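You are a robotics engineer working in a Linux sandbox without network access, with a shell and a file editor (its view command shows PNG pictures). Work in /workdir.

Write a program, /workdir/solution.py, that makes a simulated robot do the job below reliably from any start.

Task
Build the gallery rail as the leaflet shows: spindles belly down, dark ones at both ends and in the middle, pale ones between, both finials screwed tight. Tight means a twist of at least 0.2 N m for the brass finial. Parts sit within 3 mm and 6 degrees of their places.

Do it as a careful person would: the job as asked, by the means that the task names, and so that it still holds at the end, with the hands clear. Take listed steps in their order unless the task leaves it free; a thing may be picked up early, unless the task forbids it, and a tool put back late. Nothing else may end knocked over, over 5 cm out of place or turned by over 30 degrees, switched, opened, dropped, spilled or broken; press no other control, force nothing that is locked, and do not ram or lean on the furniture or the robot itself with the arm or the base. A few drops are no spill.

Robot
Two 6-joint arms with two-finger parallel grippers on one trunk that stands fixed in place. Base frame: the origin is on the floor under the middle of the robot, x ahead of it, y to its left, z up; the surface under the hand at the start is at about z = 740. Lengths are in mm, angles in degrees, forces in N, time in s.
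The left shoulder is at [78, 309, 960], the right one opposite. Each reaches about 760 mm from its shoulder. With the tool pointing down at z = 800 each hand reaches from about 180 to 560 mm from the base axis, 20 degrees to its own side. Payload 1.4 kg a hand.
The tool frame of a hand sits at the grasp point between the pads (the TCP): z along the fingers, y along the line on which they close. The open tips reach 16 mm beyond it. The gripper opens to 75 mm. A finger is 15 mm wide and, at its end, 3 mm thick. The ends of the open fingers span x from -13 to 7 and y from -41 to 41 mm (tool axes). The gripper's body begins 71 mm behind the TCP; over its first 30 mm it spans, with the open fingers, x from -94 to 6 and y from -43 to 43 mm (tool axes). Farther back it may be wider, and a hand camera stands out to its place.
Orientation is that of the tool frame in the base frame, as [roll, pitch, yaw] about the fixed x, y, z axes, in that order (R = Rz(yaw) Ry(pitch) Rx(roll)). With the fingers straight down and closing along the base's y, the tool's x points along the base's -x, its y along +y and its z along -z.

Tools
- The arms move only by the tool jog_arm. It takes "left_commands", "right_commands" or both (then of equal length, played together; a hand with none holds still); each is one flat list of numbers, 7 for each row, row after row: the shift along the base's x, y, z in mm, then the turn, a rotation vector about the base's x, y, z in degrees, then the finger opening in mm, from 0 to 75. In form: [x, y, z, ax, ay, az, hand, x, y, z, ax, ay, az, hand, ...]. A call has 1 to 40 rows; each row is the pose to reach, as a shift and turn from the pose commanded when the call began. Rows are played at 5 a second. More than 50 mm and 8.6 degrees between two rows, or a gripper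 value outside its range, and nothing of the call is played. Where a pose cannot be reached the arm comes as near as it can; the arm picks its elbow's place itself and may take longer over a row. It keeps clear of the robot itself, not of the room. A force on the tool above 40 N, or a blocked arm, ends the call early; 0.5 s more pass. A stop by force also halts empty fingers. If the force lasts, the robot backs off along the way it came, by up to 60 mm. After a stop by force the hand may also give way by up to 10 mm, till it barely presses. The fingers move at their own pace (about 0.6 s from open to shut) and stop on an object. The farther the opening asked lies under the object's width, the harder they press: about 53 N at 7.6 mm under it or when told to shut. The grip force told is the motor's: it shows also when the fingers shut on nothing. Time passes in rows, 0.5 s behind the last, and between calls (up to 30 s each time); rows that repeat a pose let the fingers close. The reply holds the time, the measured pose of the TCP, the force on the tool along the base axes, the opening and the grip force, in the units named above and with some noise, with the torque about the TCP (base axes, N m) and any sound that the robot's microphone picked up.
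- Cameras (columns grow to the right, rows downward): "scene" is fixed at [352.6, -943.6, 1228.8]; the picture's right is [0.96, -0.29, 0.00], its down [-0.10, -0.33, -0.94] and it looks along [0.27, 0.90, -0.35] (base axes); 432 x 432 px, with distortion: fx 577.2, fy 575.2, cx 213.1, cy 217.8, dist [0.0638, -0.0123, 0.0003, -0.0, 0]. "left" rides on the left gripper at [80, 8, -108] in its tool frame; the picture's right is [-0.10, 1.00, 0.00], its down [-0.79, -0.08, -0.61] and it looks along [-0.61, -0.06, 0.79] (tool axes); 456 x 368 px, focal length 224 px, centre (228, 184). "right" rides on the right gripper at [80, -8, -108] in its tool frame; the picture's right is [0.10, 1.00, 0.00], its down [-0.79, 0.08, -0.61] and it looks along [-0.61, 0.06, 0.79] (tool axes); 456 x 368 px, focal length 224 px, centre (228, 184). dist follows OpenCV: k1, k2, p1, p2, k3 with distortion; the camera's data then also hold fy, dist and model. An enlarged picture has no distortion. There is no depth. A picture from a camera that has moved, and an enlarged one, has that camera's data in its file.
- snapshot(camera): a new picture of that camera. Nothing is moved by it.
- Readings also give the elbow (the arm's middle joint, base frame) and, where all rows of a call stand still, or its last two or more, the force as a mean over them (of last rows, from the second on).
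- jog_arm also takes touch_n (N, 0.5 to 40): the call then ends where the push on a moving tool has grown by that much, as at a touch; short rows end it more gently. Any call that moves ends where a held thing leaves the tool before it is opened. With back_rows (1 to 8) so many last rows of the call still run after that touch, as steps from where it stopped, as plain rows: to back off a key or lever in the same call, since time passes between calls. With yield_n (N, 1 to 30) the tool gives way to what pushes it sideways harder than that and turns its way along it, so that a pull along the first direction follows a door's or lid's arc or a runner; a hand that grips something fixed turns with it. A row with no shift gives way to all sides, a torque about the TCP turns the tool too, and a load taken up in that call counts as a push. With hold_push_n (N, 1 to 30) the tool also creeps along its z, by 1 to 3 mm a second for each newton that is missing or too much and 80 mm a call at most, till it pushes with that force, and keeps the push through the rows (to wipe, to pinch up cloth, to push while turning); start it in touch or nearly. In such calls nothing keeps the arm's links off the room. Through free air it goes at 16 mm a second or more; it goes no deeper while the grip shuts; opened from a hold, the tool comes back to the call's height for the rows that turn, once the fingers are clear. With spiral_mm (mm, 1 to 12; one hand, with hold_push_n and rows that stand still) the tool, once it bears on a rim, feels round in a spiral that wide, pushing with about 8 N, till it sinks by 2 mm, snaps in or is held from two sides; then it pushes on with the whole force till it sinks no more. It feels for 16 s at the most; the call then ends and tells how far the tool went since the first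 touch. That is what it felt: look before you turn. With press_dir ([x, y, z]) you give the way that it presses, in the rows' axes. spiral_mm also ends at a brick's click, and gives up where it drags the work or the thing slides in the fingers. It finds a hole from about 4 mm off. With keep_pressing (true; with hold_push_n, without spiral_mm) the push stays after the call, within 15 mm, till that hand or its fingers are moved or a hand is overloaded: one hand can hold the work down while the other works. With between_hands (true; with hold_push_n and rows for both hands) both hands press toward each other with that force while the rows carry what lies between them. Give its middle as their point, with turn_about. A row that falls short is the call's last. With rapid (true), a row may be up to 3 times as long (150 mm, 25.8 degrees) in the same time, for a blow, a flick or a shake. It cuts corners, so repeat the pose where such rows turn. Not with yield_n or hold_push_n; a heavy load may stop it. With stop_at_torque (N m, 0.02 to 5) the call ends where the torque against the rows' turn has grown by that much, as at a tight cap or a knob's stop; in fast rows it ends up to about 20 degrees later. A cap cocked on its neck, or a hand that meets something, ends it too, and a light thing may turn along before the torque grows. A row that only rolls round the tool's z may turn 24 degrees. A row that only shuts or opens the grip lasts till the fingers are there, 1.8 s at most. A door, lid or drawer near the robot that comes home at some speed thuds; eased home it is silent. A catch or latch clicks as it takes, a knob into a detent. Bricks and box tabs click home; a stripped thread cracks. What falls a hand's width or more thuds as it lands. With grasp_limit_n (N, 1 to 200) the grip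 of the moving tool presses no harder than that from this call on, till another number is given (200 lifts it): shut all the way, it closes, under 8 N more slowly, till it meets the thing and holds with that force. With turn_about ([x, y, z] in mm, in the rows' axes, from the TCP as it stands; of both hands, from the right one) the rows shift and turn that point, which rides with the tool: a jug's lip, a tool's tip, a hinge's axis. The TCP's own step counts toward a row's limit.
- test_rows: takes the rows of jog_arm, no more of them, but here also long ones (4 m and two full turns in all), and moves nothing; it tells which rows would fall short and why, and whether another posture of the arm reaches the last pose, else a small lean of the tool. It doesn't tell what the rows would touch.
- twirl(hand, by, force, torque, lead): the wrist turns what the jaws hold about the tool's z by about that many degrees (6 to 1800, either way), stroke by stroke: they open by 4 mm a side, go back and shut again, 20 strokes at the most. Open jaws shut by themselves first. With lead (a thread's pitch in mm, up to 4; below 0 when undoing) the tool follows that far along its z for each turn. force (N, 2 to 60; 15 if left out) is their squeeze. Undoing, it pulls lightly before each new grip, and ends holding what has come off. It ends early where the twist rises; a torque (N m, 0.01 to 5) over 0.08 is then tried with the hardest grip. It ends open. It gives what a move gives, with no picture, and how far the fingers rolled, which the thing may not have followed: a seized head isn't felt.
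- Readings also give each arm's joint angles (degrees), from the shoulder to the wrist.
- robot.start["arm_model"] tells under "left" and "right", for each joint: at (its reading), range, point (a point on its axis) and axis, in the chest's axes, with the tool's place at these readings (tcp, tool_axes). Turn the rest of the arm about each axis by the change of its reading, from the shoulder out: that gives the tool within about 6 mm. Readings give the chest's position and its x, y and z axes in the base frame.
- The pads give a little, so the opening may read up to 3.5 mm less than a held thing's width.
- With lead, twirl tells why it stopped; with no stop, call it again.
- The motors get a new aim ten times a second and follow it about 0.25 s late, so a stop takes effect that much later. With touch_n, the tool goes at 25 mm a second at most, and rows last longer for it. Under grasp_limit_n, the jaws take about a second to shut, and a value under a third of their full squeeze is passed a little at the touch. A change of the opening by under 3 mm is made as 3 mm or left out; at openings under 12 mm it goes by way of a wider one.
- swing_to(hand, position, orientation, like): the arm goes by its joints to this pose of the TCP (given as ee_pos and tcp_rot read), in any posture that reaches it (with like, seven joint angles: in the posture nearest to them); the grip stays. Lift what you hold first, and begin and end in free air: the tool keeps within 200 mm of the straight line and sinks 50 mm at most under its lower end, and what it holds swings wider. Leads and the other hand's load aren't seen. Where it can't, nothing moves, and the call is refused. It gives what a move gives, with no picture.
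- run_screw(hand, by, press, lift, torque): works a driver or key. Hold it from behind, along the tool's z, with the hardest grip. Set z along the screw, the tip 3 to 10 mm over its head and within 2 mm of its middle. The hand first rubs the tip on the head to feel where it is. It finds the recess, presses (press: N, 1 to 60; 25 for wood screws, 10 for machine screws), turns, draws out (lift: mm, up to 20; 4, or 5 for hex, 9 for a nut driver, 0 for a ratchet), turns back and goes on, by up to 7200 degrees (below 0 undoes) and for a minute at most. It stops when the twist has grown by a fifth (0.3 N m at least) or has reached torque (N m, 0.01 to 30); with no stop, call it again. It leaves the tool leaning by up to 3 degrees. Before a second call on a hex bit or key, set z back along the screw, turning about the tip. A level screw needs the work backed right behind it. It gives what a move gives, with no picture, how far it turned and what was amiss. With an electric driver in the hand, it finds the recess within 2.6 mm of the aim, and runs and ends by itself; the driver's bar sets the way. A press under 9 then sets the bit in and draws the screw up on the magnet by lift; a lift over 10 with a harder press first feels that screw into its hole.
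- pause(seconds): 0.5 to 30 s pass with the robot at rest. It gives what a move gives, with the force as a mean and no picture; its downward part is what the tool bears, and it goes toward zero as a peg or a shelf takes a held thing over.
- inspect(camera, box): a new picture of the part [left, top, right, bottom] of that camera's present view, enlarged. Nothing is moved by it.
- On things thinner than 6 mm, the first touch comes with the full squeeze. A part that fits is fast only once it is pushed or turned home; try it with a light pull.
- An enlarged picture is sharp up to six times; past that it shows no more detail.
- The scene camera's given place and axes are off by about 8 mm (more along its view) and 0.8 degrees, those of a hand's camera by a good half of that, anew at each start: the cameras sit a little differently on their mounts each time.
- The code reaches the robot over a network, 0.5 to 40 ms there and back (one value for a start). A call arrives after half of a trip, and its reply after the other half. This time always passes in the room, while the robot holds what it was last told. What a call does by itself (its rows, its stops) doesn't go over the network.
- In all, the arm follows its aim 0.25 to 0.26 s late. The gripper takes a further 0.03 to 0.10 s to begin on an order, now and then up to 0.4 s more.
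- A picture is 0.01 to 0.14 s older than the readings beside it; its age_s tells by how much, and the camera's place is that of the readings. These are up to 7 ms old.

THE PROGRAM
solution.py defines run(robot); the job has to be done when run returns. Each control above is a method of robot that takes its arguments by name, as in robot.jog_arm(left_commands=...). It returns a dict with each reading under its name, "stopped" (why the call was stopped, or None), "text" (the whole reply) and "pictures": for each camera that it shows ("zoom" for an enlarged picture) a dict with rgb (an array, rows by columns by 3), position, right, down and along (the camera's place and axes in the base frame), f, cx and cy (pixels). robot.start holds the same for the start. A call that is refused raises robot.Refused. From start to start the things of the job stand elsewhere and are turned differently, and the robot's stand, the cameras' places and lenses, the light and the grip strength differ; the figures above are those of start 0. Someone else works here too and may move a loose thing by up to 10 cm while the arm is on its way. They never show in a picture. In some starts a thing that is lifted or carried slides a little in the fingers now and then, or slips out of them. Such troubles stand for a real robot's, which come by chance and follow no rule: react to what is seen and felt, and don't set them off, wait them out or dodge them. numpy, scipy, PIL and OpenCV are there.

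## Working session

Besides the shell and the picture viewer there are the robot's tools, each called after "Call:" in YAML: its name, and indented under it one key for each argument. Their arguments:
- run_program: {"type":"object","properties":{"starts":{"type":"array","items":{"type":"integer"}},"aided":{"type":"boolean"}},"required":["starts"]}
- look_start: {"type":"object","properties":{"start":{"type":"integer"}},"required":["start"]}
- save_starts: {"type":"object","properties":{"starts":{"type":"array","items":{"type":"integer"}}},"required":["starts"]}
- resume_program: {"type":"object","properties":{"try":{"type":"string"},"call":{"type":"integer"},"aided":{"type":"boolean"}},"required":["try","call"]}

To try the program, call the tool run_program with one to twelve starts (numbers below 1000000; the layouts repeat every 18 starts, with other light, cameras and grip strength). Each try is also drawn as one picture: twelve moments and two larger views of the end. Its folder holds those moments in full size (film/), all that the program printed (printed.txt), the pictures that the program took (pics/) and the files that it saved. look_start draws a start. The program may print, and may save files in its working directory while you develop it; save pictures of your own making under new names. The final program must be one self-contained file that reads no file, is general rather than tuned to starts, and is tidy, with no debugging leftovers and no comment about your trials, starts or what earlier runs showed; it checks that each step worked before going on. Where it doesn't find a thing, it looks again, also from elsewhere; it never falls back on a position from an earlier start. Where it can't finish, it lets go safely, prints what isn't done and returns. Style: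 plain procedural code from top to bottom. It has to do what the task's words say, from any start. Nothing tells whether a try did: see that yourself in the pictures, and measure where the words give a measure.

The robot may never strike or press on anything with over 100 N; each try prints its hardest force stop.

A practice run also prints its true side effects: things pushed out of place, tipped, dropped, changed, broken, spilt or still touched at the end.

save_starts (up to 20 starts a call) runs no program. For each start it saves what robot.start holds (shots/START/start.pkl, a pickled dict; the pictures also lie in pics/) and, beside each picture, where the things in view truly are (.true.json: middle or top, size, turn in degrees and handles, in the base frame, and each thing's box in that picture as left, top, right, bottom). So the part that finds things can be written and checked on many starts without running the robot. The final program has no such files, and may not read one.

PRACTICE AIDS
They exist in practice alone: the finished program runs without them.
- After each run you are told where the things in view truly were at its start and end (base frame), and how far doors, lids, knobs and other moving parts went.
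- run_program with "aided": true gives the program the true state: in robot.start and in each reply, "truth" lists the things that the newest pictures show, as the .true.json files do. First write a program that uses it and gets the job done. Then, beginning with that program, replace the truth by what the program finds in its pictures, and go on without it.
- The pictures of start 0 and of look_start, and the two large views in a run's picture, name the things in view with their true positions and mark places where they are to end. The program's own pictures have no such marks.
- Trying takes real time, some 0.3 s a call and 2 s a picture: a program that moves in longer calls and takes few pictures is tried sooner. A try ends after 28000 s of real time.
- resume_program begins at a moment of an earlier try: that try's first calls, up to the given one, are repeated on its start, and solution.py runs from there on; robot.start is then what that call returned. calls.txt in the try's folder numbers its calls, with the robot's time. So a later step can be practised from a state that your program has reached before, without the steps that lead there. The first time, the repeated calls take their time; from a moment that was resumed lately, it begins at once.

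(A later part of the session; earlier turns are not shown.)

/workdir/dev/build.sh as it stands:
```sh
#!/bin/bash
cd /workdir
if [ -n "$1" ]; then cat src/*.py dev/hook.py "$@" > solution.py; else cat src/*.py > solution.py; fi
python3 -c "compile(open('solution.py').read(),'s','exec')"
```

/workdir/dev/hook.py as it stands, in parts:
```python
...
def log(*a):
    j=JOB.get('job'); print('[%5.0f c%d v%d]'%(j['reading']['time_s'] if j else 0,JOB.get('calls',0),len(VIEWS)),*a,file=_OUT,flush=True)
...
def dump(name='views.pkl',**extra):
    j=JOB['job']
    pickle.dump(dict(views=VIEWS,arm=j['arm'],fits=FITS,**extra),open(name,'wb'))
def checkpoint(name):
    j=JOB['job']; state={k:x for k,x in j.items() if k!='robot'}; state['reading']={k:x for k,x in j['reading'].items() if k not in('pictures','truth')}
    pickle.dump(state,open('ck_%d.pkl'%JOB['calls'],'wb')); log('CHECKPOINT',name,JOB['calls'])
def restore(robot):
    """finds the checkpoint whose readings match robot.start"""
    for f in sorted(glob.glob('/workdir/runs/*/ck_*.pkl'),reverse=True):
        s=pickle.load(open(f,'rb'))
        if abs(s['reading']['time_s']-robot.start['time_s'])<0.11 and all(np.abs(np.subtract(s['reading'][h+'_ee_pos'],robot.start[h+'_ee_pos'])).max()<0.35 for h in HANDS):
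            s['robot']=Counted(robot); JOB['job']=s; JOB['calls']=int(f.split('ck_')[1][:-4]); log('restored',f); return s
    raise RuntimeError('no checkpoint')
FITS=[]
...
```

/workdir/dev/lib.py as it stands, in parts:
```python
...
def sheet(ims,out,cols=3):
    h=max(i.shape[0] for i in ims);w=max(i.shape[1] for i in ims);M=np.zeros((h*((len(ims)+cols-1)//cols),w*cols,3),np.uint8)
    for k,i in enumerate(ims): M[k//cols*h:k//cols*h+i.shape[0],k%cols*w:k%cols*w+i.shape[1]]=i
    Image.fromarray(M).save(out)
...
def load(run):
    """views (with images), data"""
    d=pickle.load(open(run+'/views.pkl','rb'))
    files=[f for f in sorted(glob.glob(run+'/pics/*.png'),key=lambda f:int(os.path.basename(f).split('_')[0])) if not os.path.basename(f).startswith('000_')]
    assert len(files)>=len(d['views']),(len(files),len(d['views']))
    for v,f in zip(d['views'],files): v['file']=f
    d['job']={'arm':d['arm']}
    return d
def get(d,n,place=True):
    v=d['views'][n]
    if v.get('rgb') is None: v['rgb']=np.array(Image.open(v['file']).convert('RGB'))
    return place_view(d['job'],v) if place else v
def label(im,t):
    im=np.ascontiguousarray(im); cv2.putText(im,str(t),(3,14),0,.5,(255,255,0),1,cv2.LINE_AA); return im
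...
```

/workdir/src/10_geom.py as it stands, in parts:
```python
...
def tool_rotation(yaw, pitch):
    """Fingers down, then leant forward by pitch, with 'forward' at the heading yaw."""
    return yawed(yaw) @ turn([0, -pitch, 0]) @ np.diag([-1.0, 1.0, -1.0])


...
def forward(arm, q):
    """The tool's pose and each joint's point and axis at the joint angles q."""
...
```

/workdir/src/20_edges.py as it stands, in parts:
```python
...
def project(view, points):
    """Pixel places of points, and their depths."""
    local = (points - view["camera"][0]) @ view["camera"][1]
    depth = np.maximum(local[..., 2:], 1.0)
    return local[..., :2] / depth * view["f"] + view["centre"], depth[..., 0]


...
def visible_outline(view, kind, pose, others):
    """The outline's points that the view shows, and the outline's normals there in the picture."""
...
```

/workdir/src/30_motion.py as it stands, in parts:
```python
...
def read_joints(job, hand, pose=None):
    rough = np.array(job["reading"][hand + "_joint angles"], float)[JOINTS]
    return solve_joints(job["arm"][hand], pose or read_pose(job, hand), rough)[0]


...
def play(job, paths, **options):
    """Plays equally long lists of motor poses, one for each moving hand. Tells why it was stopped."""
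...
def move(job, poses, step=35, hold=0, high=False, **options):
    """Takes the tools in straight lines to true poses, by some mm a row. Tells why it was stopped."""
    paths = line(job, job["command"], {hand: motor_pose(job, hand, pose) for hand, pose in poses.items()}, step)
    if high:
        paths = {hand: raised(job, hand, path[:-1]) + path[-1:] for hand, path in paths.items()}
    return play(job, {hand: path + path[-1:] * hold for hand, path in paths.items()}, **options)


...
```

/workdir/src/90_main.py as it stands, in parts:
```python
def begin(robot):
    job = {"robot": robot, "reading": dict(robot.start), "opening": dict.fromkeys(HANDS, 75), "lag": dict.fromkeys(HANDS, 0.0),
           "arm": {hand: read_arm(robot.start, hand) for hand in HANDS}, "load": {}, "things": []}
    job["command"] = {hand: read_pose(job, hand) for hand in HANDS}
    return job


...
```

```bash
cd /workdir && cat runs/012_start7/out.txt | cut -c1-260
```

```text
[   76 c91 v60] CHECKPOINT stock 91
[   76 c91 v60]   thing bottom red (array([615.9, -49.2, 740. ]), 'up', 83)  
[   76 c91 v60]   thing top red (array([450.1, -58.9, 740. ]), 'up', 91)  
[   76 c91 v60]   thing block tan (array([ 572.9, -353.9,  740. ]), 'up', 173)  
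[   76 c91 v60]   thing block tan (array([603.3, 256.7, 740. ]), 'up', 5)  
[   76 c91 v60]   thing spindle red (array([625.2, 258.6, 750. ]), 'up', 0)  
[   76 c91 v60]   thing spindle red (array([537.5, 250.8, 750. ]), 'up', 0)  
[   76 c91 v60]   thing spindle red (array([ 551. , -351.5,  750. ]), 'up', 0)  
[   76 c91 v60]   thing spindle red (array([ 638.4, -361.4,  750. ]), 'up', 0)  
[   76 c91 v60]   thing spindle tan (array([669. , 262.6, 750. ]), 'up', 0)  
[   76 c91 v60]   thing spindle tan (array([581.4, 254.7, 750. ]), 'up', 0)  
[   76 c91 v60]   thing spindle tan (array([ 507.3, -346.5,  750. ]), 'up', 0)  
[   76 c91 v60]   thing spindle tan (array([ 594.7, -356.4,  750. ]), 'up', 0)  
[   76 c91 v60]   thing post red (array([ 380.3, -159.8,  740. ]), 'up', 0)  
[   76 c91 v60]   thing post red (array([522. , 183.7, 740. ]), 'up', 0)  
[   76 c91 v60]   thing finial brass (array([515.5, 370.1, 740. ]), 'up', 0)  
[   76 c91 v60]   thing finial brass (array([ 518.7, -434.6,  740. ]), 'up', 0)  
[   76 c91 v60]   thing rod None (array([640.4, 164.4, 759. ]), 'up', 0)  done
[   76 c91 v60]   thing rod None (array([ 591.3, -262.8,  759. ]), 'up', 0)  done
[   76 c91 v60] > take ('left', 'post', '[519.7 184.3 790.3] yaw -15 pitch 35')
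[   87 c93 v61]     fit fit_resting post v60 share 0.85 n 212 moved [-0.04  0.55  0.  ] turn [0. 0. 0.]
[   89 c95 v62]     fit fit_resting post v61 share 0.71 n 166 moved [-0.32  0.84  0.  ] turn [0. 0. 0.]
[   91 c97 v62]       move ease_to 2 l tip [521.35 186.93 804.05] off [2.03 1.2  3.77] rot [-0.24 -0.32  0.07] F [0. 0. 1.] gap 37.6
[   92 c98 v62]       move ease_to 2 l tip [520.62 187.   793.89] off [1.3  1.27 3.61] rot [-0.22 -0.22  0.08] F [-0.  0.  0.] gap 37.6
[   94 c100 v62]       move ease_to 2 l tip [518.08 186.94 794.85] off [ 0.06  2.49 -1.82] rot [-0.11  0.26  0.08] F [-2.  1.  2.] gap 37.6
[   96 c101 v62]       move ease_to 2 l tip [519.51 185.47 790.47] off [1.49 1.02 3.8 ] rot [-0.31 -0.19  0.02] F [0. 0. 2.] gap 37.6
[   96 c102 v63]     fit fit_resting post v62 share 0.58 n 135 moved [ 0.06 -0.17  0.  ] turn [0. 0. 0.]
[   99 c104 v63]       move travel 4 l tip [517.62 185.64 750.15] off [-3.18  0.31 -5.96] rot [0.06 0.95 0.05] F [-0. -0. -2.] gap 21.5
[  106 c110 v64]     fit fit_load post v63 share 0.94 n 131 moved [-3.73  0.68 -0.24] turn [ 0.9   4.14 -0.01]
[  106 c110 v64]     fit sight_socket bottom v63 share 0.30 n 35 moved [ 4.34 -1.    0.06] turn [ 0.    0.   -0.17]
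[  106 c110 v64]     fit sight_socket rod v63 share 0.83 n 137 moved [ 1.89 -0.83  0.  ] turn [0. 0. 0.]
[  108 c112 v64]       move ease_to 2 l tip [644.3  165.25 871.15] off [-2.35  2.7   2.6 ] rot [ 0.14  0.06 -0.11] F [-12.   3.  -3.] gap 21.5
[  110 c113 v64]       move ease_to 2 l tip [647.49 164.12 864.37] off [0.85 1.58 5.82] rot [ 0.02 -0.11 -0.27] F [-0.  0.  1.] gap 21.5
[  112 c115 v64]       move ease_to 2 l tip [646.06 164.55 862.84] off [0.26 3.58 0.1 ] rot [ 0.18  0.26 -0.11] F [-13.   3.  -2.] gap 21.5
[  113 c116 v64]       move ease_to 2 l tip [646.97 164.31 858.08] off [1.17 3.34 5.33] rot [ 0.09 -0.13 -0.15] F [-0. -0.  1.] gap 21.5
[  115 c118 v64]       move ease_to 2 l tip [647.3  163.59 865.94] off [1.82 4.37 2.72] rot [ 0.15  0.17 -0.11] F [10. -1.  1.] gap 21.5
[  117 c119 v64]       move ease_to 2 l tip [646.09 163.38 856.91] off [0.61 4.17 3.68] rot [ 0.06  0.09 -0.17] F [-5.  2. -0.] gap 21.5
[  119 c121 v64]       move ease_to 2 l tip [647.81 162.29 867.99] off [1.78 3.91 3.11] rot [ 0.09 -0.02 -0.11] F [0. 1. 1.] gap 21.5
[  121 c122 v64]       move ease_to 2 l tip [647.76 162.01 858.26] off [1.72 3.63 3.38] rot [ 0.05  0.09 -0.21] F [ 0.  0. -1.] gap 21.5
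[  123 c124 v64]       move ease_to 2 l tip [645.63 163.12 861.58] off [ 0.7   4.2  -3.59] rot [ 0.19  0.67 -0.07] F [ 1.  0. -1.] gap 21.5
[  125 c125 v64]       move ease_to 2 l tip [645.48 162.45 855.38] off [0.55 3.53 0.21] rot [ 0.19  0.37 -0.11] F [-10.   3.  -2.] gap 21.5
[  127 c127 v64]       move ease_to 2 l tip [646.61 162.19 867.96] off [ 0.51  3.17 -0.39] rot [ 0.11  0.39 -0.07] F [ 0.  0. -0.] gap 21.5
[  129 c128 v64]       move ease_to 2 l tip [647.98 161.83 863.19] off [1.88 2.81 4.84] rot [ 0.02  0.   -0.13] F [ 0.  0. -0.] gap 21.5
[  131 c129 v64]       move set_in 1.5 l tip [650.35 161.68 856.57] off [ 5.59  1.93 14.35] rot [-0.18 -1.39 -0.07] F [ 3. -0.  4.] gap 21.5
[  133 c131 v65]     fit fit_load post v64 share 0.96 n 132 moved [ 0.12 -0.03 -0.09] turn [-0.15 -0.21  0.  ]
[  133 c131 v65]     fit sight_socket bottom v64 share 0.91 n 69 moved [ 0.59 -1.72  0.07] turn [0.   0.   0.35]
[  133 c131 v65]     fit sight_socket rod v64 share 0.94 n 132 moved [ 0.48 -0.03  0.  ] turn [0. 0. 0.]
[  135 c133 v65]       move ease_to 2 l tip [641.22 166.65 864.57] off [-0.27  4.02 -4.  ] rot [0.23 0.5  0.03] F [10. -2.  1.] gap 21.5
[  136 c134 v65]       move ease_to 2 l tip [641.49 166.52 858.81] off [0.01 3.89 0.24] rot [0.12 0.12 0.05] F [ 6. -1.  2.] gap 21.5
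[  138 c136 v65]       move ease_to 2 l tip [641.54 162.99 868.08] off [ 0.06  4.26 -0.24] rot [ 0.08  0.34 -0.01] F [-0.  0.  0.] gap 21.5
[  140 c137 v65]       move ease_to 2 l tip [642.37 162.5  861.88] off [0.89 3.76 3.55] rot [ 0.01  0.05 -0.11] F [-2.  1.  0.] gap 21.5
[  142 c139 v65]       move ease_to 2 l tip [641.72 162.61 864.81] off [ 1.12  3.74 -0.2 ] rot [ 0.06  0.25 -0.11] F [ 2. -0.  0.] gap 21.5
[  144 c140 v65]       move ease_to 2 l tip [641.75 161.78 857.61] off [1.15 2.92 2.6 ] rot [-0.02 -0.04 -0.11] F [2. 1. 1.] gap 21.5
[  146 c142 v65]       move ease_to 2 l tip [640.41 162.45 863.72] off [ 0.07  2.74 -2.24] rot [ 0.13  0.54 -0.11] F [-1.  0. -2.] gap 21.5
[  147 c143 v65]       move ease_to 2 l tip [640.92 162.34 856.66] off [0.58 2.62 0.7 ] rot [ 0.03  0.15 -0.11] F [-4.  0.  0.] gap 21.5
[  149 c145 v65]       move ease_to 2 l tip [641.88 162.16 866.54] off [ 0.97  2.15 -1.33] rot [ 0.03  0.15 -0.11] F [-11.   2.  -2.] gap 21.5
[  151 c146 v65]       move ease_to 2 l tip [640.78 162.43 858.37] off [-0.13  2.43  0.5 ] rot [ 0.04  0.15 -0.17] F [ 2. -0. -0.] gap 21.3
[  153 c148 v65]       move ease_to 2 l tip [642.34 163.87 868.32] off [0.72 3.68 0.25] rot [ 0.14  0.22 -0.05] F [-0.  0.  0.] gap 21.3
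[  155 c149 v65]       move ease_to 2 l tip [643.14 163.34 862.35] off [1.52 3.14 4.28] rot [ 0.04 -0.16 -0.05] F [ 9. -2.  1.] gap 21.3
[  158 c150 v65]       move set_in 1.5 l tip [644.03 162.64 855.03] off [ 4.06  3.16 12.24] rot [-0.17 -0.93 -0.06] F [0. 0. 2.] gap 21.3
[  159 c152 v66]     fit fit_load post v65 share 0.95 n 132 moved [-0.04  0.04 -0.01] turn [ 0.04 -0.05 -0.  ]
[  159 c152 v66]     fit sight_socket bottom v65 share 0.94 n 75 moved [-0.16 -1.79 -0.02] turn [0.   0.   0.25]
[  159 c152 v66]     fit sight_socket rod v65 share 0.95 n 137 moved [ 0.48 -0.43  0.  ] turn [0. 0. 0.]
[  161 c154 v66]       move ease_to 2 l tip [643.2  164.99 870.54] off [0.92 3.25 2.06] rot [ 0.24  0.05 -0.08] F [ 5. -0.  2.] gap 21.3
[  163 c155 v66]       move ease_to 2 l tip [643.86 164.85 862.91] off [1.58 3.1  4.42] rot [ 0.2  -0.14 -0.13] F [0. 1. 0.] gap 21.3
[  165 c157 v66]       move ease_to 2 l tip [641.64 162.97 863.76] off [ 0.94  4.33 -0.3 ] rot [0.26 0.26 0.01] F [ 2. -0.  2.] gap 21.3
[  166 c158 v66]       move ease_to 2 l tip [642.16 161.73 858.25] off [1.45 3.09 4.18] rot [ 0.19 -0.03 -0.09] F [11. -2.  2.] gap 21.3
[  168 c159 v66]       move set_in 1.5 l tip [646.44 160.97 855.76] off [ 5.74  2.32 13.2 ] rot [-0.06 -1.3  -0.06] F [ 3. -0.  3.] gap 21.3
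[  170 c161 v67]     fit fit_load post v66 share 0.96 n 133 moved [ 0.02  0.04 -0.02] turn [ 0.11 -0.12 -0.  ]
[  170 c161 v67]     fit sight_socket bottom v66 share 0.87 n 81 moved [ 0.2  -1.54 -0.02] turn [0.   0.   0.34]
[  170 c161 v67]     fit sight_socket rod v66 share 0.90 n 130 moved [ 2.24 -0.83  0.  ] turn [0. 0. 0.]
[  172 c163 v67]       move ease_to 2 l tip [641.86 167.4  868.46] off [ 0.55  4.98 -0.03] rot [0.51 0.19 0.08] F [ 0. -0.  0.] gap 21.3
[  174 c164 v67]       move ease_to 2 l tip [642.99 167.01 861.35] off [1.68 4.58 2.86] rot [ 0.43 -0.09  0.08] F [-2. -0.  1.] gap 21.3
[  175 c166 v67]       move ease_to 2 l tip [640.45 161.12 866.29] off [0.83 3.28 0.67] rot [ 0.39  0.24 -0.09] F [-1.  0.  1.] gap 21.3
[  177 c167 v67]       move ease_to 2 l tip [640.91 160.95 859.25] off [1.29 3.1  3.63] rot [ 0.34  0.04 -0.09] F [ 1. -1.  0.] gap 21.3
[  179 c169 v67]       move ease_to 2 l tip [641.16 162.9  865.04] off [1.14 3.57 0.2 ] rot [ 0.39  0.13 -0.09] F [0. 0. 0.] gap 21.3
[  181 c170 v67]       move ease_to 2 l tip [641.6  162.82 859.31] off [1.58 3.5  4.46] rot [ 0.34 -0.06 -0.1 ] F [ 0. -0.  1.] gap 21.3
[  183 c171 v67]       move set_in 1.5 l tip [642.96 161.96 854.79] off [ 2.95  2.64 11.45] rot [ 0.25 -0.65 -0.03] F [-8.  3.  1.] gap 21.3
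[  184 c173 v68]     fit fit_load post v67 share 0.96 n 133 moved [ 0.08 -0.01 -0.04] turn [-0.16 -0.15 -0.  ]
[  184 c173 v68]     fit sight_socket bottom v67 share 0.92 n 66 moved [ 0.42 -1.3   0.01] turn [0.   0.   0.36]
[  184 c173 v68]     fit sight_socket rod v67 share 0.95 n 131 moved [ 0.82 -0.27  0.  ] turn [0. 0. 0.]
[  186 c175 v68]       move ease_to 2 l tip [645.86 166.79 872.31] off [1.11 4.81 3.8 ] rot [ 0.38 -0.16  0.14] F [12. -3.  3.] gap 21.3
[  188 c176 v68]       move ease_to 2 l tip [645.85 166.17 861.8 ] off [1.1  4.19 3.29] rot [0.38 0.15 0.08] F [-6.  1. -2.] gap 21.3
[  190 c178 v68]       move ease_to 2 l tip [645.31 161.48 866.57] off [1.66 3.69 1.35] rot [0.24 0.09 0.01] F [ 1. -1.  0.] gap 21.3
[  192 c179 v68]       move ease_to 2 l tip [645.47 161.19 859.84] off [1.83 3.4  4.62] rot [ 0.19 -0.1   0.01] F [-1.  0.  1.] gap 21.3
[  194 c181 v68]       move ease_to 2 l tip [642.97 162.72 860.98] off [ 0.05  4.13 -2.91] rot [0.35 0.47 0.02] F [ 3. -1.  1.] gap 21.3
[  195 c182 v68]       move ease_to 2 l tip [644.09 162.09 856.07] off [1.17 3.51 2.18] rot [0.27 0.19 0.01] F [-2. -0.  0.] gap 21.3
[  197 c184 v68]       move ease_to 2 l tip [644.01 162.36 865.4 ] off [ 0.43  3.89 -0.94] rot [0.32 0.38 0.02] F [-0. -0. -0.] gap 21.3
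[  199 c185 v68]       move ease_to 2 l tip [645.27 161.28 860.55] off [1.69 2.81 4.21] rot [ 0.19 -0.1   0.01] F [ 2. -0.  1.] gap 21.3
[  201 c187 v68]       move ease_to 2 l tip [644.29 162.26 863.73] off [ 1.23  3.09 -0.57] rot [0.3  0.28 0.01] F [ 0. -0. -0.] gap 21.3
[  203 c188 v68]       move ease_to 2 l tip [643.59 161.99 855.07] off [0.54 2.83 0.78] rot [0.27 0.19 0.01] F [-6.  2. -0.] gap 21.3
[  205 c190 v68]       move ease_to 2 l tip [645.51 161.98 868.68] off [1.3  2.83 0.94] rot [0.25 0.09 0.01] F [-3.  1. -2.] gap 21.3
[  207 c191 v68]       move ease_to 2 l tip [644.74 162.2  860.56] off [0.53 3.04 2.83] rot [ 0.28  0.18 -0.04] F [-4.  2. -1.] gap 21.3
[  209 c192 v68]       move set_in 1.5 l tip [647.74 161.62 855.54] off [ 3.52  2.68 11.36] rot [ 0.13 -0.7  -0.03] F [-0. -0.  1.] gap 21.3
[  211 c195 v69]     fit fit_load post v68 share 0.95 n 131 moved [ 0.03 -0.01  0.03] turn [-0.04 -0.13 -0.  ]
[  211 c195 v69]     fit sight_socket bottom v68 share 0.89 n 51 moved [ 0.38 -1.6   0.01] turn [0.   0.   0.39]
[  211 c195 v69]     fit sight_socket rod v68 share 0.90 n 111 moved [ 0.8 -0.1  0. ] turn [0. 0. 0.]
[  213 c197 v69]       move ease_to 2 l tip [641.27 165.84 876.02] off [2.76 2.34 7.51] rot [-0.16 -0.68 -0.07] F [ 7. -2.  1.] gap 21.3
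[  215 c198 v69]       move ease_to 2 l tip [642.   165.54 869.72] off [ 3.49  2.03 11.21] rot [-0.24 -0.97 -0.08] F [ 5. -0.  2.] gap 21.3
[  217 c200 v69]       move ease_to 2 l tip [638.1  163.89 865.51] off [3.09 2.42 8.21] rot [-0.23 -0.56 -0.14] F [ 3. -1. -0.] gap 21.3
[  218 c201 v69]       move ease_to 2 l tip [637.57 163.49 858.28] off [ 2.55  2.02 10.99] rot [-0.28 -0.75 -0.14] F [ 2. -0.  0.] gap 21.3
[  220 c203 v69]       move ease_to 2 l tip [639.39 162.98 867.19] off [3.43 1.5  9.66] rot [-0.32 -0.84 -0.04] F [-1.  0. -1.] gap 21.3
[  222 c204 v69]       move ease_to 2 l tip [638.39 162.7  859.73] off [ 2.43  1.22 12.21] rot [-0.35 -0.94 -0.04] F [ 1.  0. -0.] gap 21.3
[  224 c206 v69]       move ease_to 2 l tip [639.48 163.7  866.73] off [ 3.39  1.42 10.44] rot [-0.34 -0.94 -0.04] F [ 0.  0. -0.] gap 21.3
[  226 c207 v69]       move ease_to 2 l tip [638.98 163.85 858.68] off [ 2.89  1.57 12.38] rot [-0.36 -1.04 -0.04] F [ 0. -1.  0.] gap 21.3
[  228 c208 v69]       move set_in 1.5 l tip [641.18 162.28 854.49] off [ 5.09 -0.01 19.69] rot [-0.46 -1.73 -0.09] F [-6.  3.  1.] gap 21.3
[  228 c208 v69] Traceback (most recent call last):
  File "solution.py", line 1493, in run
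    fit_post(job,side); checkpoint('post')
    ~~~~~~~~^^^^^^^^^^
  File "solution.py", line 1396, in fit_post
    set_in(job, hand, thing, goal, side * ROD_AT, length_of("rod"), length_of("rod"))
    ~~~~~~^^^^^^^^^^^^^^^^^^^^^^^^^^^^^^^^^^^^^^^^^^^^^^^^^^^^^^^^^^^^^^^^^^^^^^^^^^^
  File "solution.py", line 1382, in set_in
    raise Trouble(f"a {kind} doesn't go in")
<run_path>.Trouble: a post doesn't go in
```

```bash
cd /workdir
cat > dev/fits.py <<'EOF'
exec(open('dev/lib.py').read())
run=glob.glob('runs/%s*'%sys.argv[1])[0]; d=load(run); ims=[]
scale=float(os.environ.get('S',1.3))
for n in map(int,sys.argv[2:]):
    v=get(d,n,False); im=cv2.resize(np.ascontiguousarray(v['rgb']),None,fx=scale,fy=scale,interpolation=cv2.INTER_CUBIC)
    if not os.environ.get('RAW'):
      for k,f in enumerate(x for x in d['fits'] if x['n']==n):
        pts,_=visible_outline(v,f['kind'],f['pose'],f['others'])
        for u in project(v,pts)[0]: cv2.circle(im,tuple(int(x) for x in np.round(((u+.5)*scale-.5)*16)),12,[(0,255,0),(255,0,255),(0,255,255),(255,255,0)][k%4],-1,cv2.LINE_AA,4)
    ims.append(label(im,n))
sheet(ims,'out/fits.png',int(os.environ.get('C',3)))
EOF
python3 dev/fits.py 012 60 61 62 63 64 68; cat dev/e4.py | head -60; cat dev/m6.py
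```

```text
def run(robot):
    job=begin(robot)
    park(job,HANDS)
    _nh=name_holes
    def nh(views,e,d):
        r=_nh(views,e,d); log({k:(len(x[0]),x[2]) for k,x in r.items()}); return r
    calibrate.__globals__['name_holes']=nh
    t=time.time()
    try:
        views=calibrate(job)
    finally:
        log(time.time()-t,time.process_time(),job.get('places'))
        for h in HANDS: log(job['arm'][h]['errors'])
    log(np.array([v['miss']*224 for v in views if 'miss' in v]))
    dump(survey=[v['n'] for v in views],places=job['places'])
exec(open('dev/lib.py').read())
res={}
for run in sorted(glob.glob('runs/011_*'))[:6]:
    d=load_cal(run)
    for g in d['groups']:
        for n in g:
            v=get(d,n); eye=v['camera'][0]
            for k in RAILS:
                L,W,H=BOARD[k]; pose=board_pose(d['places'][k]); le=(eye-pose[0])@pose[1]
                if abs(le[1])<110: continue
                al=np.arange(-220,221,4.); s=np.sign(le[1]); out=[]
                for ac,dz in ((s*W/2,0),(s*W/2,-H),(-s*W/2,0)):
                    pts=on_board(k,pose,al,ac)+dz*UP; px,dep=project(v,pts); ok=(sample(free_mask(v),px)>.9)&(dep<330)
                    if ok.sum()<25: break
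                    pts=pts[ok]; px=px[ok]; t=unit(project(v,pts+pose[1][:,0])[0]-px); nr=np.c_[t[:,1],-t[:,0]]
                    zs=np.arange(-5,5.01,.1)
                    sc=edge_response(v,1.0,project(v,pts+zs[:,None,None]*UP)[0],nr)[0].mean(1)
                    out.append(zs[sc.argmax()])
                if len(out)==3: res.setdefault(k,[]).append(out+[H+out[0]-out[1]])
for k,x in res.items(): print(k,len(x),np.percentile(x,[25,50,75],axis=0))
```

View /workdir/out/fits.png

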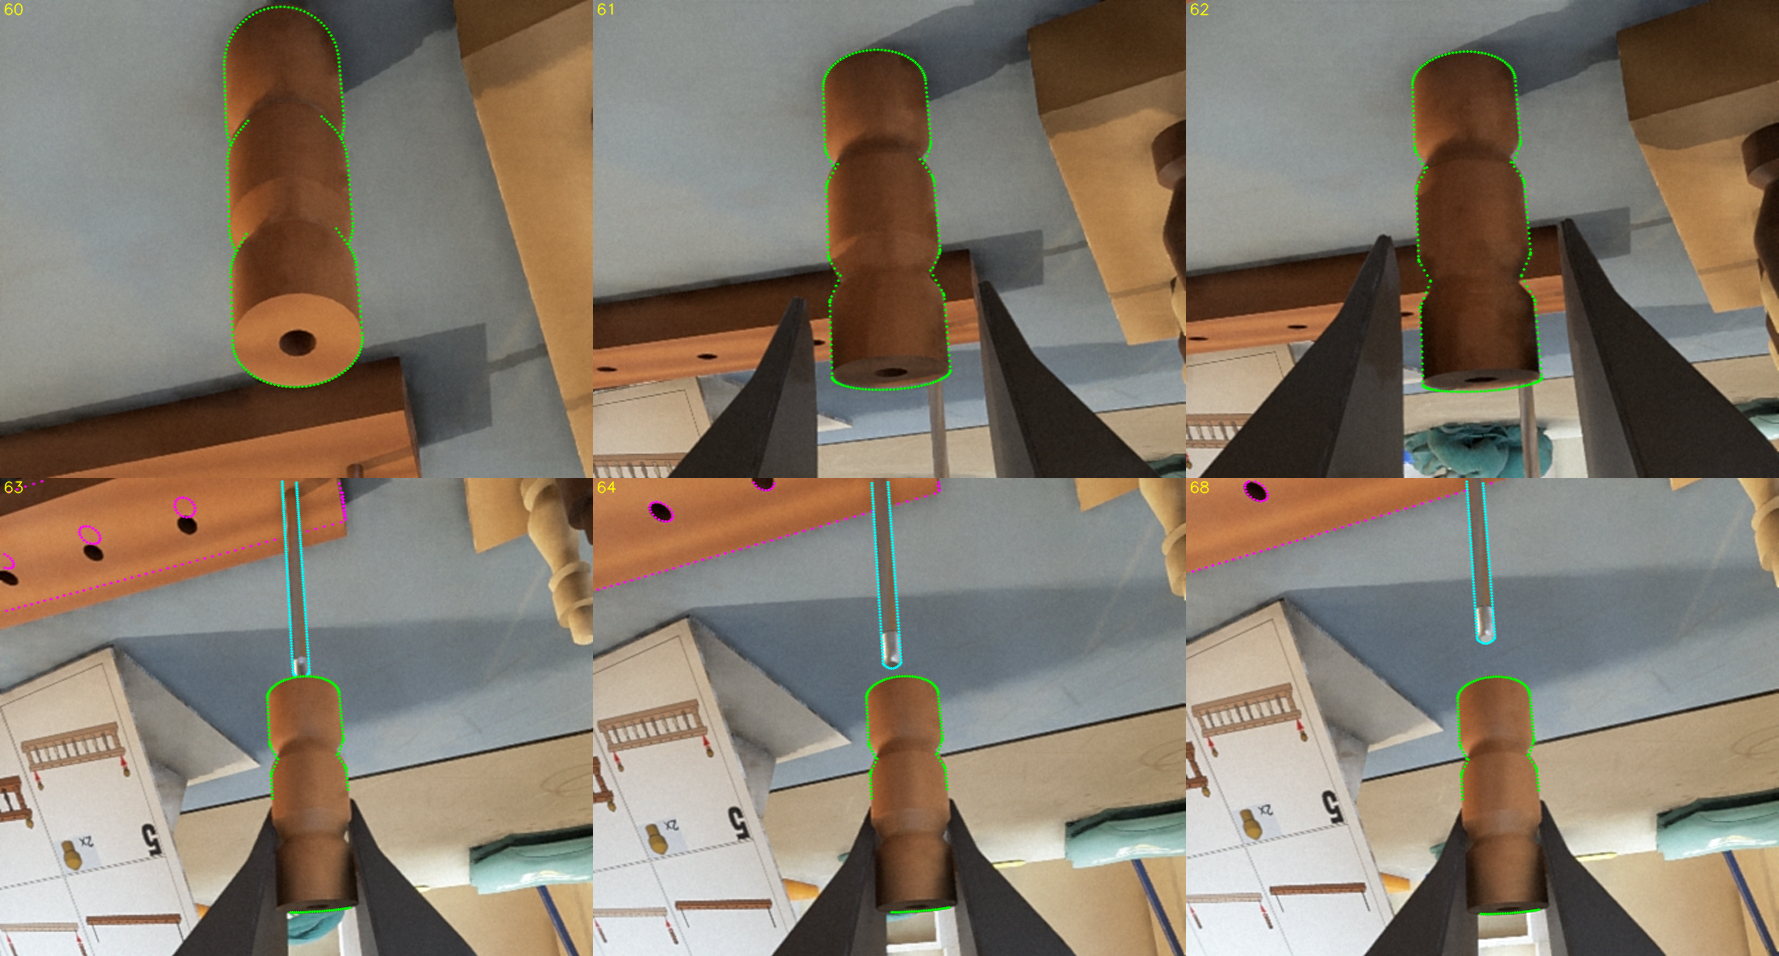

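```bash
cd /workdir && cat > dev/j1.py <<'EOF'
def cmdq(job,hand,qs):
    arm=job['arm'][hand]; return play(job,{hand:[forward(arm,q)[0] for q in qs]})
def run(robot):
    job=begin(robot); rng=np.random.default_rng(1); D=[]
    hand='left'; arm=job['arm'][hand]
    for pose in [(np.array([600,200,930.]),tool_rotation(-15,35)),(np.array([450,150,900.]),tool_rotation(-15,15))]:
        move(job,{hand:pose},35,2); base=read_joints(job,hand)
        for j in range(6):
            for s in [0.3,0.45,0.6,0.75,0.9,1.2,1.5,2.0,-0.3,-0.45,-0.6,-0.75,-0.9,-1.2,-1.5,-2.0,1.5,-1.5,1.5,-1.5,1.5,-1.5]:
                q0=read_joints(job,hand); c=q0.copy(); c[j]+=s
                cmdq(job,hand,[c,c]); q1=read_joints(job,hand); D.append((j,s,q0,c,q1))
            log(j,' '.join('%.2f>%.2f'%(d[1],(d[4]-d[2])[j]) for d in D[-22:])); log('   others',np.abs([np.delete(d[4]-d[2],j) for d in D[-22:]]).max(0))
            cmdq(job,hand,[base,base])
    pickle.dump(D,open('D.pkl','wb'))
EOF
dev/build.sh dev/j1.py
```

```text
(no output)
```

Call:
run_program:
  starts: [7]

```text
start 7: the program ran to its end; ended at 267 s after 278 calls; force stops 0; side effects: none; picture: runs/013_start7/film.png
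truly, at the start (base frame, mm): bottom rail middle [599.0, -46.0, 798.0], turned -96.0 degrees; top rail middle [435.0, -55.0, 747.0], turned -89.0 degrees; end post middle [505.0, 189.0, 775.0], turned -50.0 degrees; end post middle [365.0, -156.0, 775.0], turned 176.0 degrees; dark spindle middle [522.0, 255.0, 797.0], turned -85.0 degrees; pale spindle middle [566.0, 259.0, 797.0], turned -85.0 degrees; pale spindle middle [581.0, -352.0, 797.0], turned -96.0 degrees; dark spindle middle [538.0, -347.0, 797.0], turned -96.0 degrees; dark spindle middle [609.0, 263.0, 797.0], turned -85.0 degrees; pale spindle middle [494.0, -343.0, 797.0], turned -96.0 degrees; pale spindle middle [653.0, 267.0, 797.0], turned -85.0 degrees; dark spindle middle [625.0, -357.0, 797.0], turned -96.0 degrees; brass finial middle [499.0, 374.0, 757.0], turned -56.0 degrees; brass finial middle [507.0, -430.0, 757.0], turned -89.0 degrees; spindle block middle [588.0, 261.0, 751.0], turned -85.0 degrees; spindle block middle [560.0, -350.0, 751.0], turned -96.0 degrees
truly, at the end (base frame, mm): bottom rail middle [599.0, -46.0, 798.0], turned -96.0 degrees; top rail middle [435.0, -55.0, 747.0], turned -89.0 degrees; end post middle [505.0, 189.0, 775.0], turned -50.0 degrees; end post middle [365.0, -156.0, 775.0], turned 176.0 degrees; dark spindle middle [522.0, 255.0, 797.0], turned -85.0 degrees; pale spindle middle [566.0, 259.0, 797.0], turned -85.0 degrees; pale spindle middle [581.0, -352.0, 797.0], turned -96.0 degrees; dark spindle middle [538.0, -347.0, 797.0], turned -96.0 degrees; dark spindle middle [609.0, 263.0, 797.0], turned -85.0 degrees; pale spindle middle [494.0, -343.0, 797.0], turned -96.0 degrees; pale spindle middle [653.0, 267.0, 797.0], turned -85.0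 degrees; dark spindle middle [625.0, -357.0, 797.0], turned -96.0 degrees; brass finial middle [499.0, 374.0, 757.0], turned -56.0 degrees; brass finial middle [507.0, -430.0, 757.0], turned -89.0 degrees; spindle block middle [588.0, 261.0, 751.0], turned -85.0 degrees; spindle block middle [560.0, -350.0, 751.0], turned -96.0 degrees
```

```bash
cd /workdir && cat runs/013_start7/out.txt
```

```text
[   24 c23 v0] 0 0.30>0.18 0.45>0.29 0.60>0.42 0.75>0.54 0.90>0.76 1.20>1.12 1.50>1.41 2.00>1.87 -0.30>-0.20 -0.45>-0.29 -0.60>-0.64 -0.75>-0.67 -0.90>-0.81 -1.20>-1.01 -1.50>-1.36 -2.00>-1.91 1.50>1.31 -1.50>-1.36 1.50>1.16 -1.50>-1.29 1.50>1.07 -1.50>-1.33
[   24 c23 v0]    others [0.22 0.79 0.3  0.17 0.13]
[   46 c46 v0] 1 0.30>0.23 0.45>0.31 0.60>0.13 0.75>0.70 0.90>1.00 1.20>1.00 1.50>1.33 2.00>2.18 -0.30>0.29 -0.45>-0.07 -0.60>0.04 -0.75>-0.18 -0.90>-0.69 -1.20>-0.12 -1.50>-0.60 -2.00>-1.77 1.50>1.09 -1.50>-0.78 1.50>0.92 -1.50>-1.02 1.50>0.95 -1.50>-1.04
[   46 c46 v0]    others [0.17 1.15 0.86 0.19 0.09]
[   68 c69 v0] 2 0.30>0.71 0.45>0.71 0.60>1.06 0.75>1.33 0.90>1.29 1.20>1.49 1.50>1.54 2.00>1.74 -0.30>-0.20 -0.45>-0.35 -0.60>-0.64 -0.75>-1.07 -0.90>-0.52 -1.20>-1.47 -1.50>-0.83 -2.00>-1.41 1.50>1.36 -1.50>-1.12 1.50>1.64 -1.50>-1.06 1.50>1.42 -1.50>-0.99
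[   68 c69 v0]    others [0.09 0.21 0.44 0.22 0.1 ]
[   90 c92 v0] 3 0.30>0.74 0.45>0.26 0.60>0.23 0.75>0.49 0.90>0.84 1.20>0.41 1.50>0.89 2.00>2.12 -0.30>0.24 -0.45>-0.46 -0.60>-0.46 -0.75>-0.74 -0.90>-0.84 -1.20>-0.75 -1.50>-1.27 -2.00>-2.13 1.50>1.30 -1.50>-1.72 1.50>1.27 -1.50>-1.48 1.50>1.28 -1.50>-1.76
[   90 c92 v0]    others [0.23 0.2  0.57 0.15 0.14]
[  112 c115 v0] 4 0.30>-0.05 0.45>0.39 0.60>0.40 0.75>0.31 0.90>0.67 1.20>0.87 1.50>1.28 2.00>1.58 -0.30>0.04 -0.45>-0.34 -0.60>-0.18 -0.75>-0.42 -0.90>-0.51 -1.20>-0.91 -1.50>-1.23 -2.00>-1.47 1.50>1.24 -1.50>-1.20 1.50>1.61 -1.50>-0.91 1.50>1.32 -1.50>-0.98
[  112 c115 v0]    others [0.19 0.15 0.45 0.36 0.16]
[  134 c138 v0] 5 0.30>-0.09 0.45>0.41 0.60>0.26 0.75>0.51 0.90>0.77 1.20>0.89 1.50>1.32 2.00>1.86 -0.30>0.02 -0.45>-0.51 -0.60>-0.47 -0.75>-0.42 -0.90>-0.49 -1.20>-0.77 -1.50>-1.40 -2.00>-1.65 1.50>1.28 -1.50>-1.13 1.50>1.15 -1.50>-1.12 1.50>1.50 -1.50>-1.05
[  134 c138 v0]    others [0.23 0.24 0.42 0.38 0.3 ]
[  157 c162 v0] 0 0.30>0.28 0.45>0.25 0.60>0.44 0.75>0.67 0.90>0.81 1.20>1.03 1.50>1.35 2.00>1.77 -0.30>-0.25 -0.45>-0.26 -0.60>-0.47 -0.75>-0.66 -0.90>-0.84 -1.20>-1.05 -1.50>-1.51 -2.00>-1.91 1.50>1.38 -1.50>-1.38 1.50>1.30 -1.50>-1.22 1.50>1.26 -1.50>-1.20
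[  157 c162 v0]    others [0.17 0.32 0.2  0.13 0.17]
[  179 c185 v0] 1 0.30>0.06 0.45>0.24 0.60>0.09 0.75>0.40 0.90>0.66 1.20>0.75 1.50>1.41 2.00>2.05 -0.30>-0.03 -0.45>-0.01 -0.60>0.07 -0.75>-0.09 -0.90>-0.42 -1.20>-0.45 -1.50>-0.77 -2.00>-1.55 1.50>1.25 -1.50>-0.96 1.50>1.16 -1.50>-0.71 1.50>1.30 -1.50>-1.15
[  179 c185 v0]    others [0.14 0.31 0.38 0.09 0.11]
[  201 c208 v0] 2 0.30>0.29 0.45>0.53 0.60>0.44 0.75>1.10 0.90>1.14 1.20>1.03 1.50>1.27 2.00>1.61 -0.30>-0.54 -0.45>-0.00 -0.60>-0.26 -0.75>-0.58 -0.90>-1.12 -1.20>-0.85 -1.50>-1.31 -2.00>-2.16 1.50>1.44 -1.50>-1.57 1.50>1.21 -1.50>-1.30 1.50>1.28 -1.50>-1.03
[  201 c208 v0]    others [0.11 0.27 0.41 0.07 0.15]
[  222 c231 v0] 3 0.30>-0.09 0.45>0.38 0.60>0.09 0.75>0.37 0.90>0.60 1.20>0.60 1.50>1.31 2.00>1.73 -0.30>0.06 -0.45>-0.39 -0.60>-0.46 -0.75>-0.56 -0.90>-0.32 -1.20>-0.71 -1.50>-1.47 -2.00>-1.84 1.50>1.68 -1.50>-1.25 1.50>0.94 -1.50>-1.17 1.50>1.22 -1.50>-1.54
[  222 c231 v0]    others [0.22 0.18 0.42 0.1  0.09]
[  244 c254 v0] 4 0.30>0.40 0.45>0.30 0.60>0.63 0.75>0.73 0.90>0.51 1.20>1.06 1.50>1.40 2.00>1.75 -0.30>-0.11 -0.45>-0.29 -0.60>-0.30 -0.75>-0.29 -0.90>-0.29 -1.20>-1.05 -1.50>-1.33 -2.00>-1.69 1.50>1.40 -1.50>-1.09 1.50>1.39 -1.50>-1.22 1.50>1.34 -1.50>-1.33
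[  244 c254 v0]    others [0.19 0.12 0.2  0.17 0.18]
[  266 c277 v0] 5 0.30>0.18 0.45>0.25 0.60>0.29 0.75>0.53 0.90>0.81 1.20>0.89 1.50>1.33 2.00>1.74 -0.30>-0.09 -0.45>0.02 -0.60>-0.40 -0.75>-0.39 -0.90>-0.65 -1.20>-0.79 -1.50>-1.26 -2.00>-1.67 1.50>1.43 -1.50>-1.05 1.50>1.32 -1.50>-1.16 1.50>1.25 -1.50>-1.12
[  266 c277 v0]    others [0.14 0.16 0.17 0.14 0.16]
```

```bash
cd /workdir && cat > dev/j1a.py <<'EOF'
import pickle,numpy as np
np.set_printoptions(precision=2,suppress=True,linewidth=170,formatter={'float':lambda x:'%6.2f'%x})
D=pickle.load(open('runs/013_start7/D.pkl','rb'))
for i in list(range(0,50))+list(range(132,160)):
    j,s,q0,c,q1=D[i]; print(i,j,'%5.2f'%s,'moved',q1-q0,'q',q1)
EOF
python3 dev/j1a.py
```

```text
0 0  0.30 moved [  0.18  -0.09   0.13  -0.04   0.05   0.07] q [ 10.00  40.65  63.22  40.25  86.89  -4.29]
1 0  0.45 moved [  0.29  -0.05  -0.00   0.05  -0.01  -0.01] q [ 10.28  40.60  63.22  40.30  86.88  -4.30]
2 0  0.60 moved [  0.42  -0.09   0.07  -0.09   0.01   0.02] q [ 10.71  40.51  63.30  40.21  86.89  -4.28]
3 0  0.75 moved [  0.54   0.12  -0.07   0.05  -0.13  -0.05] q [ 11.25  40.63  63.23  40.27  86.76  -4.33]
4 0  0.90 moved [  0.76  -0.09   0.18  -0.09   0.09   0.13] q [ 12.01  40.54  63.40  40.18  86.86  -4.20]
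5 0  1.20 moved [  1.12   0.14  -0.18   0.15  -0.02   0.09] q [ 13.13  40.68  63.22  40.32  86.83  -4.11]
6 0  1.50 moved [  1.41  -0.21   0.30  -0.19  -0.00   0.01] q [ 14.54  40.48  63.52  40.13  86.83  -4.10]
7 0  2.00 moved [  1.87  -0.15   0.60  -0.25  -0.04   0.05] q [ 16.41  40.32  64.12  39.88  86.79  -4.05]
8 0 -0.30 moved [ -0.20  -0.04   0.34  -0.21   0.07   0.08] q [ 16.21  40.29  64.46  39.68  86.85  -3.98]
9 0 -0.45 moved [ -0.29   0.09  -0.17   0.08   0.00   0.01] q [ 15.92  40.37  64.29  39.76  86.86  -3.97]
10 0 -0.60 moved [ -0.64   0.04   0.03   0.04  -0.07  -0.12] q [ 15.28  40.41  64.33  39.79  86.78  -4.09]
11 0 -0.75 moved [ -0.67   0.05   0.03   0.02  -0.04  -0.07] q [ 14.60  40.46  64.36  39.82  86.75  -4.15]
12 0 -0.90 moved [ -0.81  -0.04   0.02   0.02   0.05   0.07] q [ 13.79  40.43  64.37  39.83  86.80  -4.08]
13 0 -1.20 moved [ -1.01   0.05   0.10  -0.16   0.15   0.07] q [ 12.78  40.47  64.48  39.67  86.95  -4.01]
14 0 -1.50 moved [ -1.36  -0.15   0.41  -0.17   0.09   0.11] q [ 11.42  40.33  64.89  39.50  87.04  -3.90]
15 0 -2.00 moved [ -1.91   0.22  -0.31   0.19   0.06   0.07] q [  9.51  40.54  64.57  39.69  87.10  -3.83]
16 0  1.50 moved [  1.31  -0.05   0.07  -0.01   0.00   0.01] q [ 10.82  40.49  64.64  39.68  87.10  -3.82]
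17 0 -1.50 moved [ -1.36  -0.19   0.79  -0.30  -0.00   0.10] q [  9.46  40.30  65.43  39.38  87.10  -3.72]
18 0  1.50 moved [  1.16  -0.01   0.17  -0.05  -0.01  -0.03] q [ 10.62  40.28  65.60  39.33  87.09  -3.76]
19 0 -1.50 moved [ -1.29   0.11  -0.12   0.10   0.07   0.08] q [  9.33  40.40  65.48  39.43  87.15  -3.67]
20 0  1.50 moved [  1.07  -0.12   0.35  -0.22  -0.17  -0.11] q [ 10.40  40.28  65.83  39.20  86.98  -3.78]
21 0 -1.50 moved [ -1.33   0.12  -0.17   0.14   0.14   0.05] q [  9.06  40.40  65.67  39.34  87.12  -3.73]
22 1  0.30 moved [ -0.08   0.23  -0.24   0.20   0.09   0.09] q [  9.56  40.79  62.40  40.72  87.07  -4.15]
23 1  0.45 moved [  0.00   0.31  -0.36   0.16  -0.09  -0.00] q [  9.56  41.10  62.04  40.88  86.98  -4.15]
24 1  0.60 moved [  0.12   0.13   0.18  -0.11   0.03   0.00] q [  9.68  41.23  62.22  40.77  87.01  -4.15]
25 1  0.75 moved [ -0.04   0.70  -0.45   0.26  -0.03   0.02] q [  9.64  41.92  61.76  41.03  86.98  -4.13]
26 1  0.90 moved [  0.06   1.00  -0.87   0.56   0.19   0.02] q [  9.71  42.92  60.89  41.60  87.16  -4.11]
27 1  1.20 moved [ -0.05   1.00  -0.26   0.17  -0.11  -0.00] q [  9.66  43.92  60.63  41.76  87.06  -4.11]
28 1  1.50 moved [  0.11   1.33  -0.42   0.29   0.05   0.04] q [  9.77  45.25  60.21  42.06  87.11  -4.07]
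29 1  2.00 moved [ -0.01   2.18  -0.63   0.56  -0.00  -0.02] q [  9.76  47.43  59.57  42.62  87.10  -4.09]
30 1 -0.30 moved [ -0.02   0.29  -1.15   0.86  -0.01  -0.02] q [  9.74  47.72  58.42  43.48  87.09  -4.11]
31 1 -0.45 moved [ -0.02  -0.07  -0.14  -0.10   0.07  -0.00] q [  9.72  47.65  58.28  43.38  87.16  -4.11]
32 1 -0.60 moved [ -0.06   0.04  -0.41   0.26   0.01   0.04] q [  9.66  47.70  57.88  43.64  87.17  -4.07]
33 1 -0.75 moved [ -0.01  -0.18  -0.21   0.19  -0.02  -0.00] q [  9.65  47.52  57.66  43.83  87.15  -4.07]
34 1 -0.90 moved [ -0.17  -0.69   0.25  -0.15  -0.08  -0.04] q [  9.47  46.83  57.91  43.68  87.07  -4.11]
35 1 -1.20 moved [  0.00  -0.12  -0.98   0.80  -0.07  -0.07] q [  9.47  46.71  56.93  44.48  87.00  -4.18]
36 1 -1.50 moved [  0.08  -0.60  -0.35   0.24   0.14   0.01] q [  9.55  46.11  56.58  44.72  87.13  -4.17]
37 1 -2.00 moved [  0.04  -1.77   0.27  -0.11   0.05   0.03] q [  9.59  44.34  56.85  44.61  87.18  -4.14]
38 1  1.50 moved [  0.07   1.09  -0.21   0.23  -0.08   0.01] q [  9.66  45.43  56.65  44.84  87.10  -4.14]
39 1 -1.50 moved [  0.08  -0.78  -0.15   0.12   0.13   0.02] q [  9.74  44.65  56.50  44.96  87.23  -4.11]
40 1  1.50 moved [  0.01   0.92   0.08  -0.00   0.08  -0.04] q [  9.75  45.57  56.58  44.95  87.31  -4.15]
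41 1 -1.50 moved [  0.11  -1.02   0.56  -0.35   0.15   0.04] q [  9.86  44.55  57.14  44.60  87.46  -4.11]
42 1  1.50 moved [  0.06   0.95   0.26  -0.02   0.12  -0.00] q [  9.92  45.50  57.40  44.59  87.58  -4.11]
43 1 -1.50 moved [  0.03  -1.04   0.69  -0.36   0.11  -0.03] q [  9.94  44.46  58.09  44.23  87.68  -4.14]
44 2  0.30 moved [  0.01  -0.03   0.71  -0.19   0.10   0.06] q [  9.99  41.12  63.70  40.18  87.22  -4.10]
45 2  0.45 moved [ -0.04  -0.07   0.71  -0.13  -0.09  -0.06] q [  9.94  41.06  64.41  40.05  87.14  -4.17]
46 2  0.60 moved [  0.02  -0.12   1.06  -0.44   0.05  -0.01] q [  9.96  40.93  65.47  39.61  87.18  -4.17]
47 2  0.75 moved [ -0.02  -0.21   1.33  -0.31  -0.05  -0.06] q [  9.94  40.72  66.79  39.31  87.13  -4.23]
48 2  0.90 moved [  0.09  -0.19   1.29  -0.40   0.10   0.04] q [ 10.03  40.53  68.08  38.90  87.23  -4.19]
49 2  1.20 moved [  0.05  -0.06   1.49  -0.32   0.01  -0.01] q [ 10.08  40.47  69.57  38.58  87.23  -4.20]
132 0  0.30 moved [  0.28   0.00  -0.03   0.03   0.05   0.17] q [ 21.35  29.57  83.85  50.76  91.56   5.82]
133 0  0.45 moved [  0.25  -0.00   0.05  -0.06  -0.11  -0.05] q [ 21.60  29.57  83.90  50.70  91.45   5.78]
134 0  0.60 moved [  0.44  -0.03  -0.02   0.06   0.04   0.14] q [ 22.05  29.53  83.88  50.76  91.49   5.92]
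135 0  0.75 moved [  0.67  -0.02   0.08  -0.06   0.02   0.07] q [ 22.72  29.51  83.96  50.70  91.51   5.98]
136 0  0.90 moved [  0.81   0.00  -0.03   0.02  -0.07   0.11] q [ 23.53  29.51  83.93  50.72  91.44   6.09]
137 0  1.20 moved [  1.03  -0.16   0.32  -0.15   0.01   0.03] q [ 24.56  29.35  84.25  50.56  91.45   6.12]
138 0  1.50 moved [  1.35   0.02   0.07   0.01   0.00   0.05] q [ 25.91  29.38  84.32  50.57  91.45   6.17]
139 0  2.00 moved [  1.77  -0.06   0.05  -0.00  -0.13  -0.12] q [ 27.68  29.31  84.37  50.57  91.31   6.04]
140 0 -0.30 moved [ -0.25   0.02  -0.00  -0.02  -0.01  -0.05] q [ 27.43  29.33  84.37  50.55  91.30   6.00]
141 0 -0.45 moved [ -0.26   0.03  -0.05   0.03   0.11   0.04] q [ 27.17  29.36  84.32  50.58  91.41   6.04]
142 0 -0.60 moved [ -0.47  -0.03  -0.03   0.05  -0.02  -0.07] q [ 26.70  29.33  84.29  50.63  91.39   5.97]
143 0 -0.75 moved [ -0.66   0.03   0.06  -0.10   0.01   0.04] q [ 26.04  29.37  84.36  50.54  91.40   6.01]
144 0 -0.90 moved [ -0.84  -0.01   0.08  -0.07  -0.01  -0.04] q [ 25.20  29.36  84.44  50.47  91.39   5.97]
145 0 -1.20 moved [ -1.05   0.05  -0.06   0.02   0.11   0.05] q [ 24.15  29.41  84.38  50.48  91.50   6.02]
146 0 -1.50 moved [ -1.51   0.01   0.08  -0.09  -0.00  -0.01] q [ 22.64  29.42  84.45  50.40  91.50   6.01]
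147 0 -2.00 moved [ -1.91   0.17  -0.27   0.20   0.01   0.09] q [ 20.73  29.59  84.19  50.60  91.52   6.10]
148 0  1.50 moved [  1.38  -0.06  -0.01  -0.03   0.01  -0.02] q [ 22.11  29.53  84.18  50.57  91.52   6.08]
149 0 -1.50 moved [ -1.38   0.10  -0.23   0.12  -0.02  -0.08] q [ 20.73  29.63  83.95  50.69  91.50   5.99]
150 0  1.50 moved [  1.30  -0.15   0.23  -0.19   0.01  -0.00] q [ 22.03  29.48  84.19  50.50  91.51   5.99]
151 0 -1.50 moved [ -1.22   0.09  -0.13   0.06   0.12   0.08] q [ 20.81  29.57  84.05  50.56  91.63   6.07]
152 0  1.50 moved [  1.26  -0.09   0.11  -0.12  -0.10  -0.04] q [ 22.07  29.48  84.16  50.44  91.53   6.03]
153 0 -1.50 moved [ -1.20   0.04  -0.04   0.00   0.03   0.09] q [ 20.86  29.52  84.12  50.44  91.56   6.12]
154 1  0.30 moved [ -0.05   0.06   0.01   0.03   0.00   0.05] q [ 20.99  29.60  84.04  50.55  91.60   5.96]
155 1  0.45 moved [  0.01   0.24   0.00  -0.05  -0.02   0.01] q [ 21.00  29.84  84.04  50.50  91.58   5.97]
156 1  0.60 moved [ -0.03   0.09   0.20  -0.19  -0.02  -0.03] q [ 20.97  29.93  84.24  50.31  91.56   5.94]
157 1  0.75 moved [ -0.02   0.40   0.11  -0.11   0.05  -0.01] q [ 20.95  30.33  84.36  50.20  91.61   5.93]
158 1  0.90 moved [  0.02   0.66   0.10  -0.06   0.03   0.04] q [ 20.96  30.99  84.46  50.15  91.64   5.97]
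159 1  1.20 moved [  0.06   0.75   0.10  -0.05   0.01  -0.02] q [ 21.02  31.75  84.56  50.10  91.65   5.95]
```

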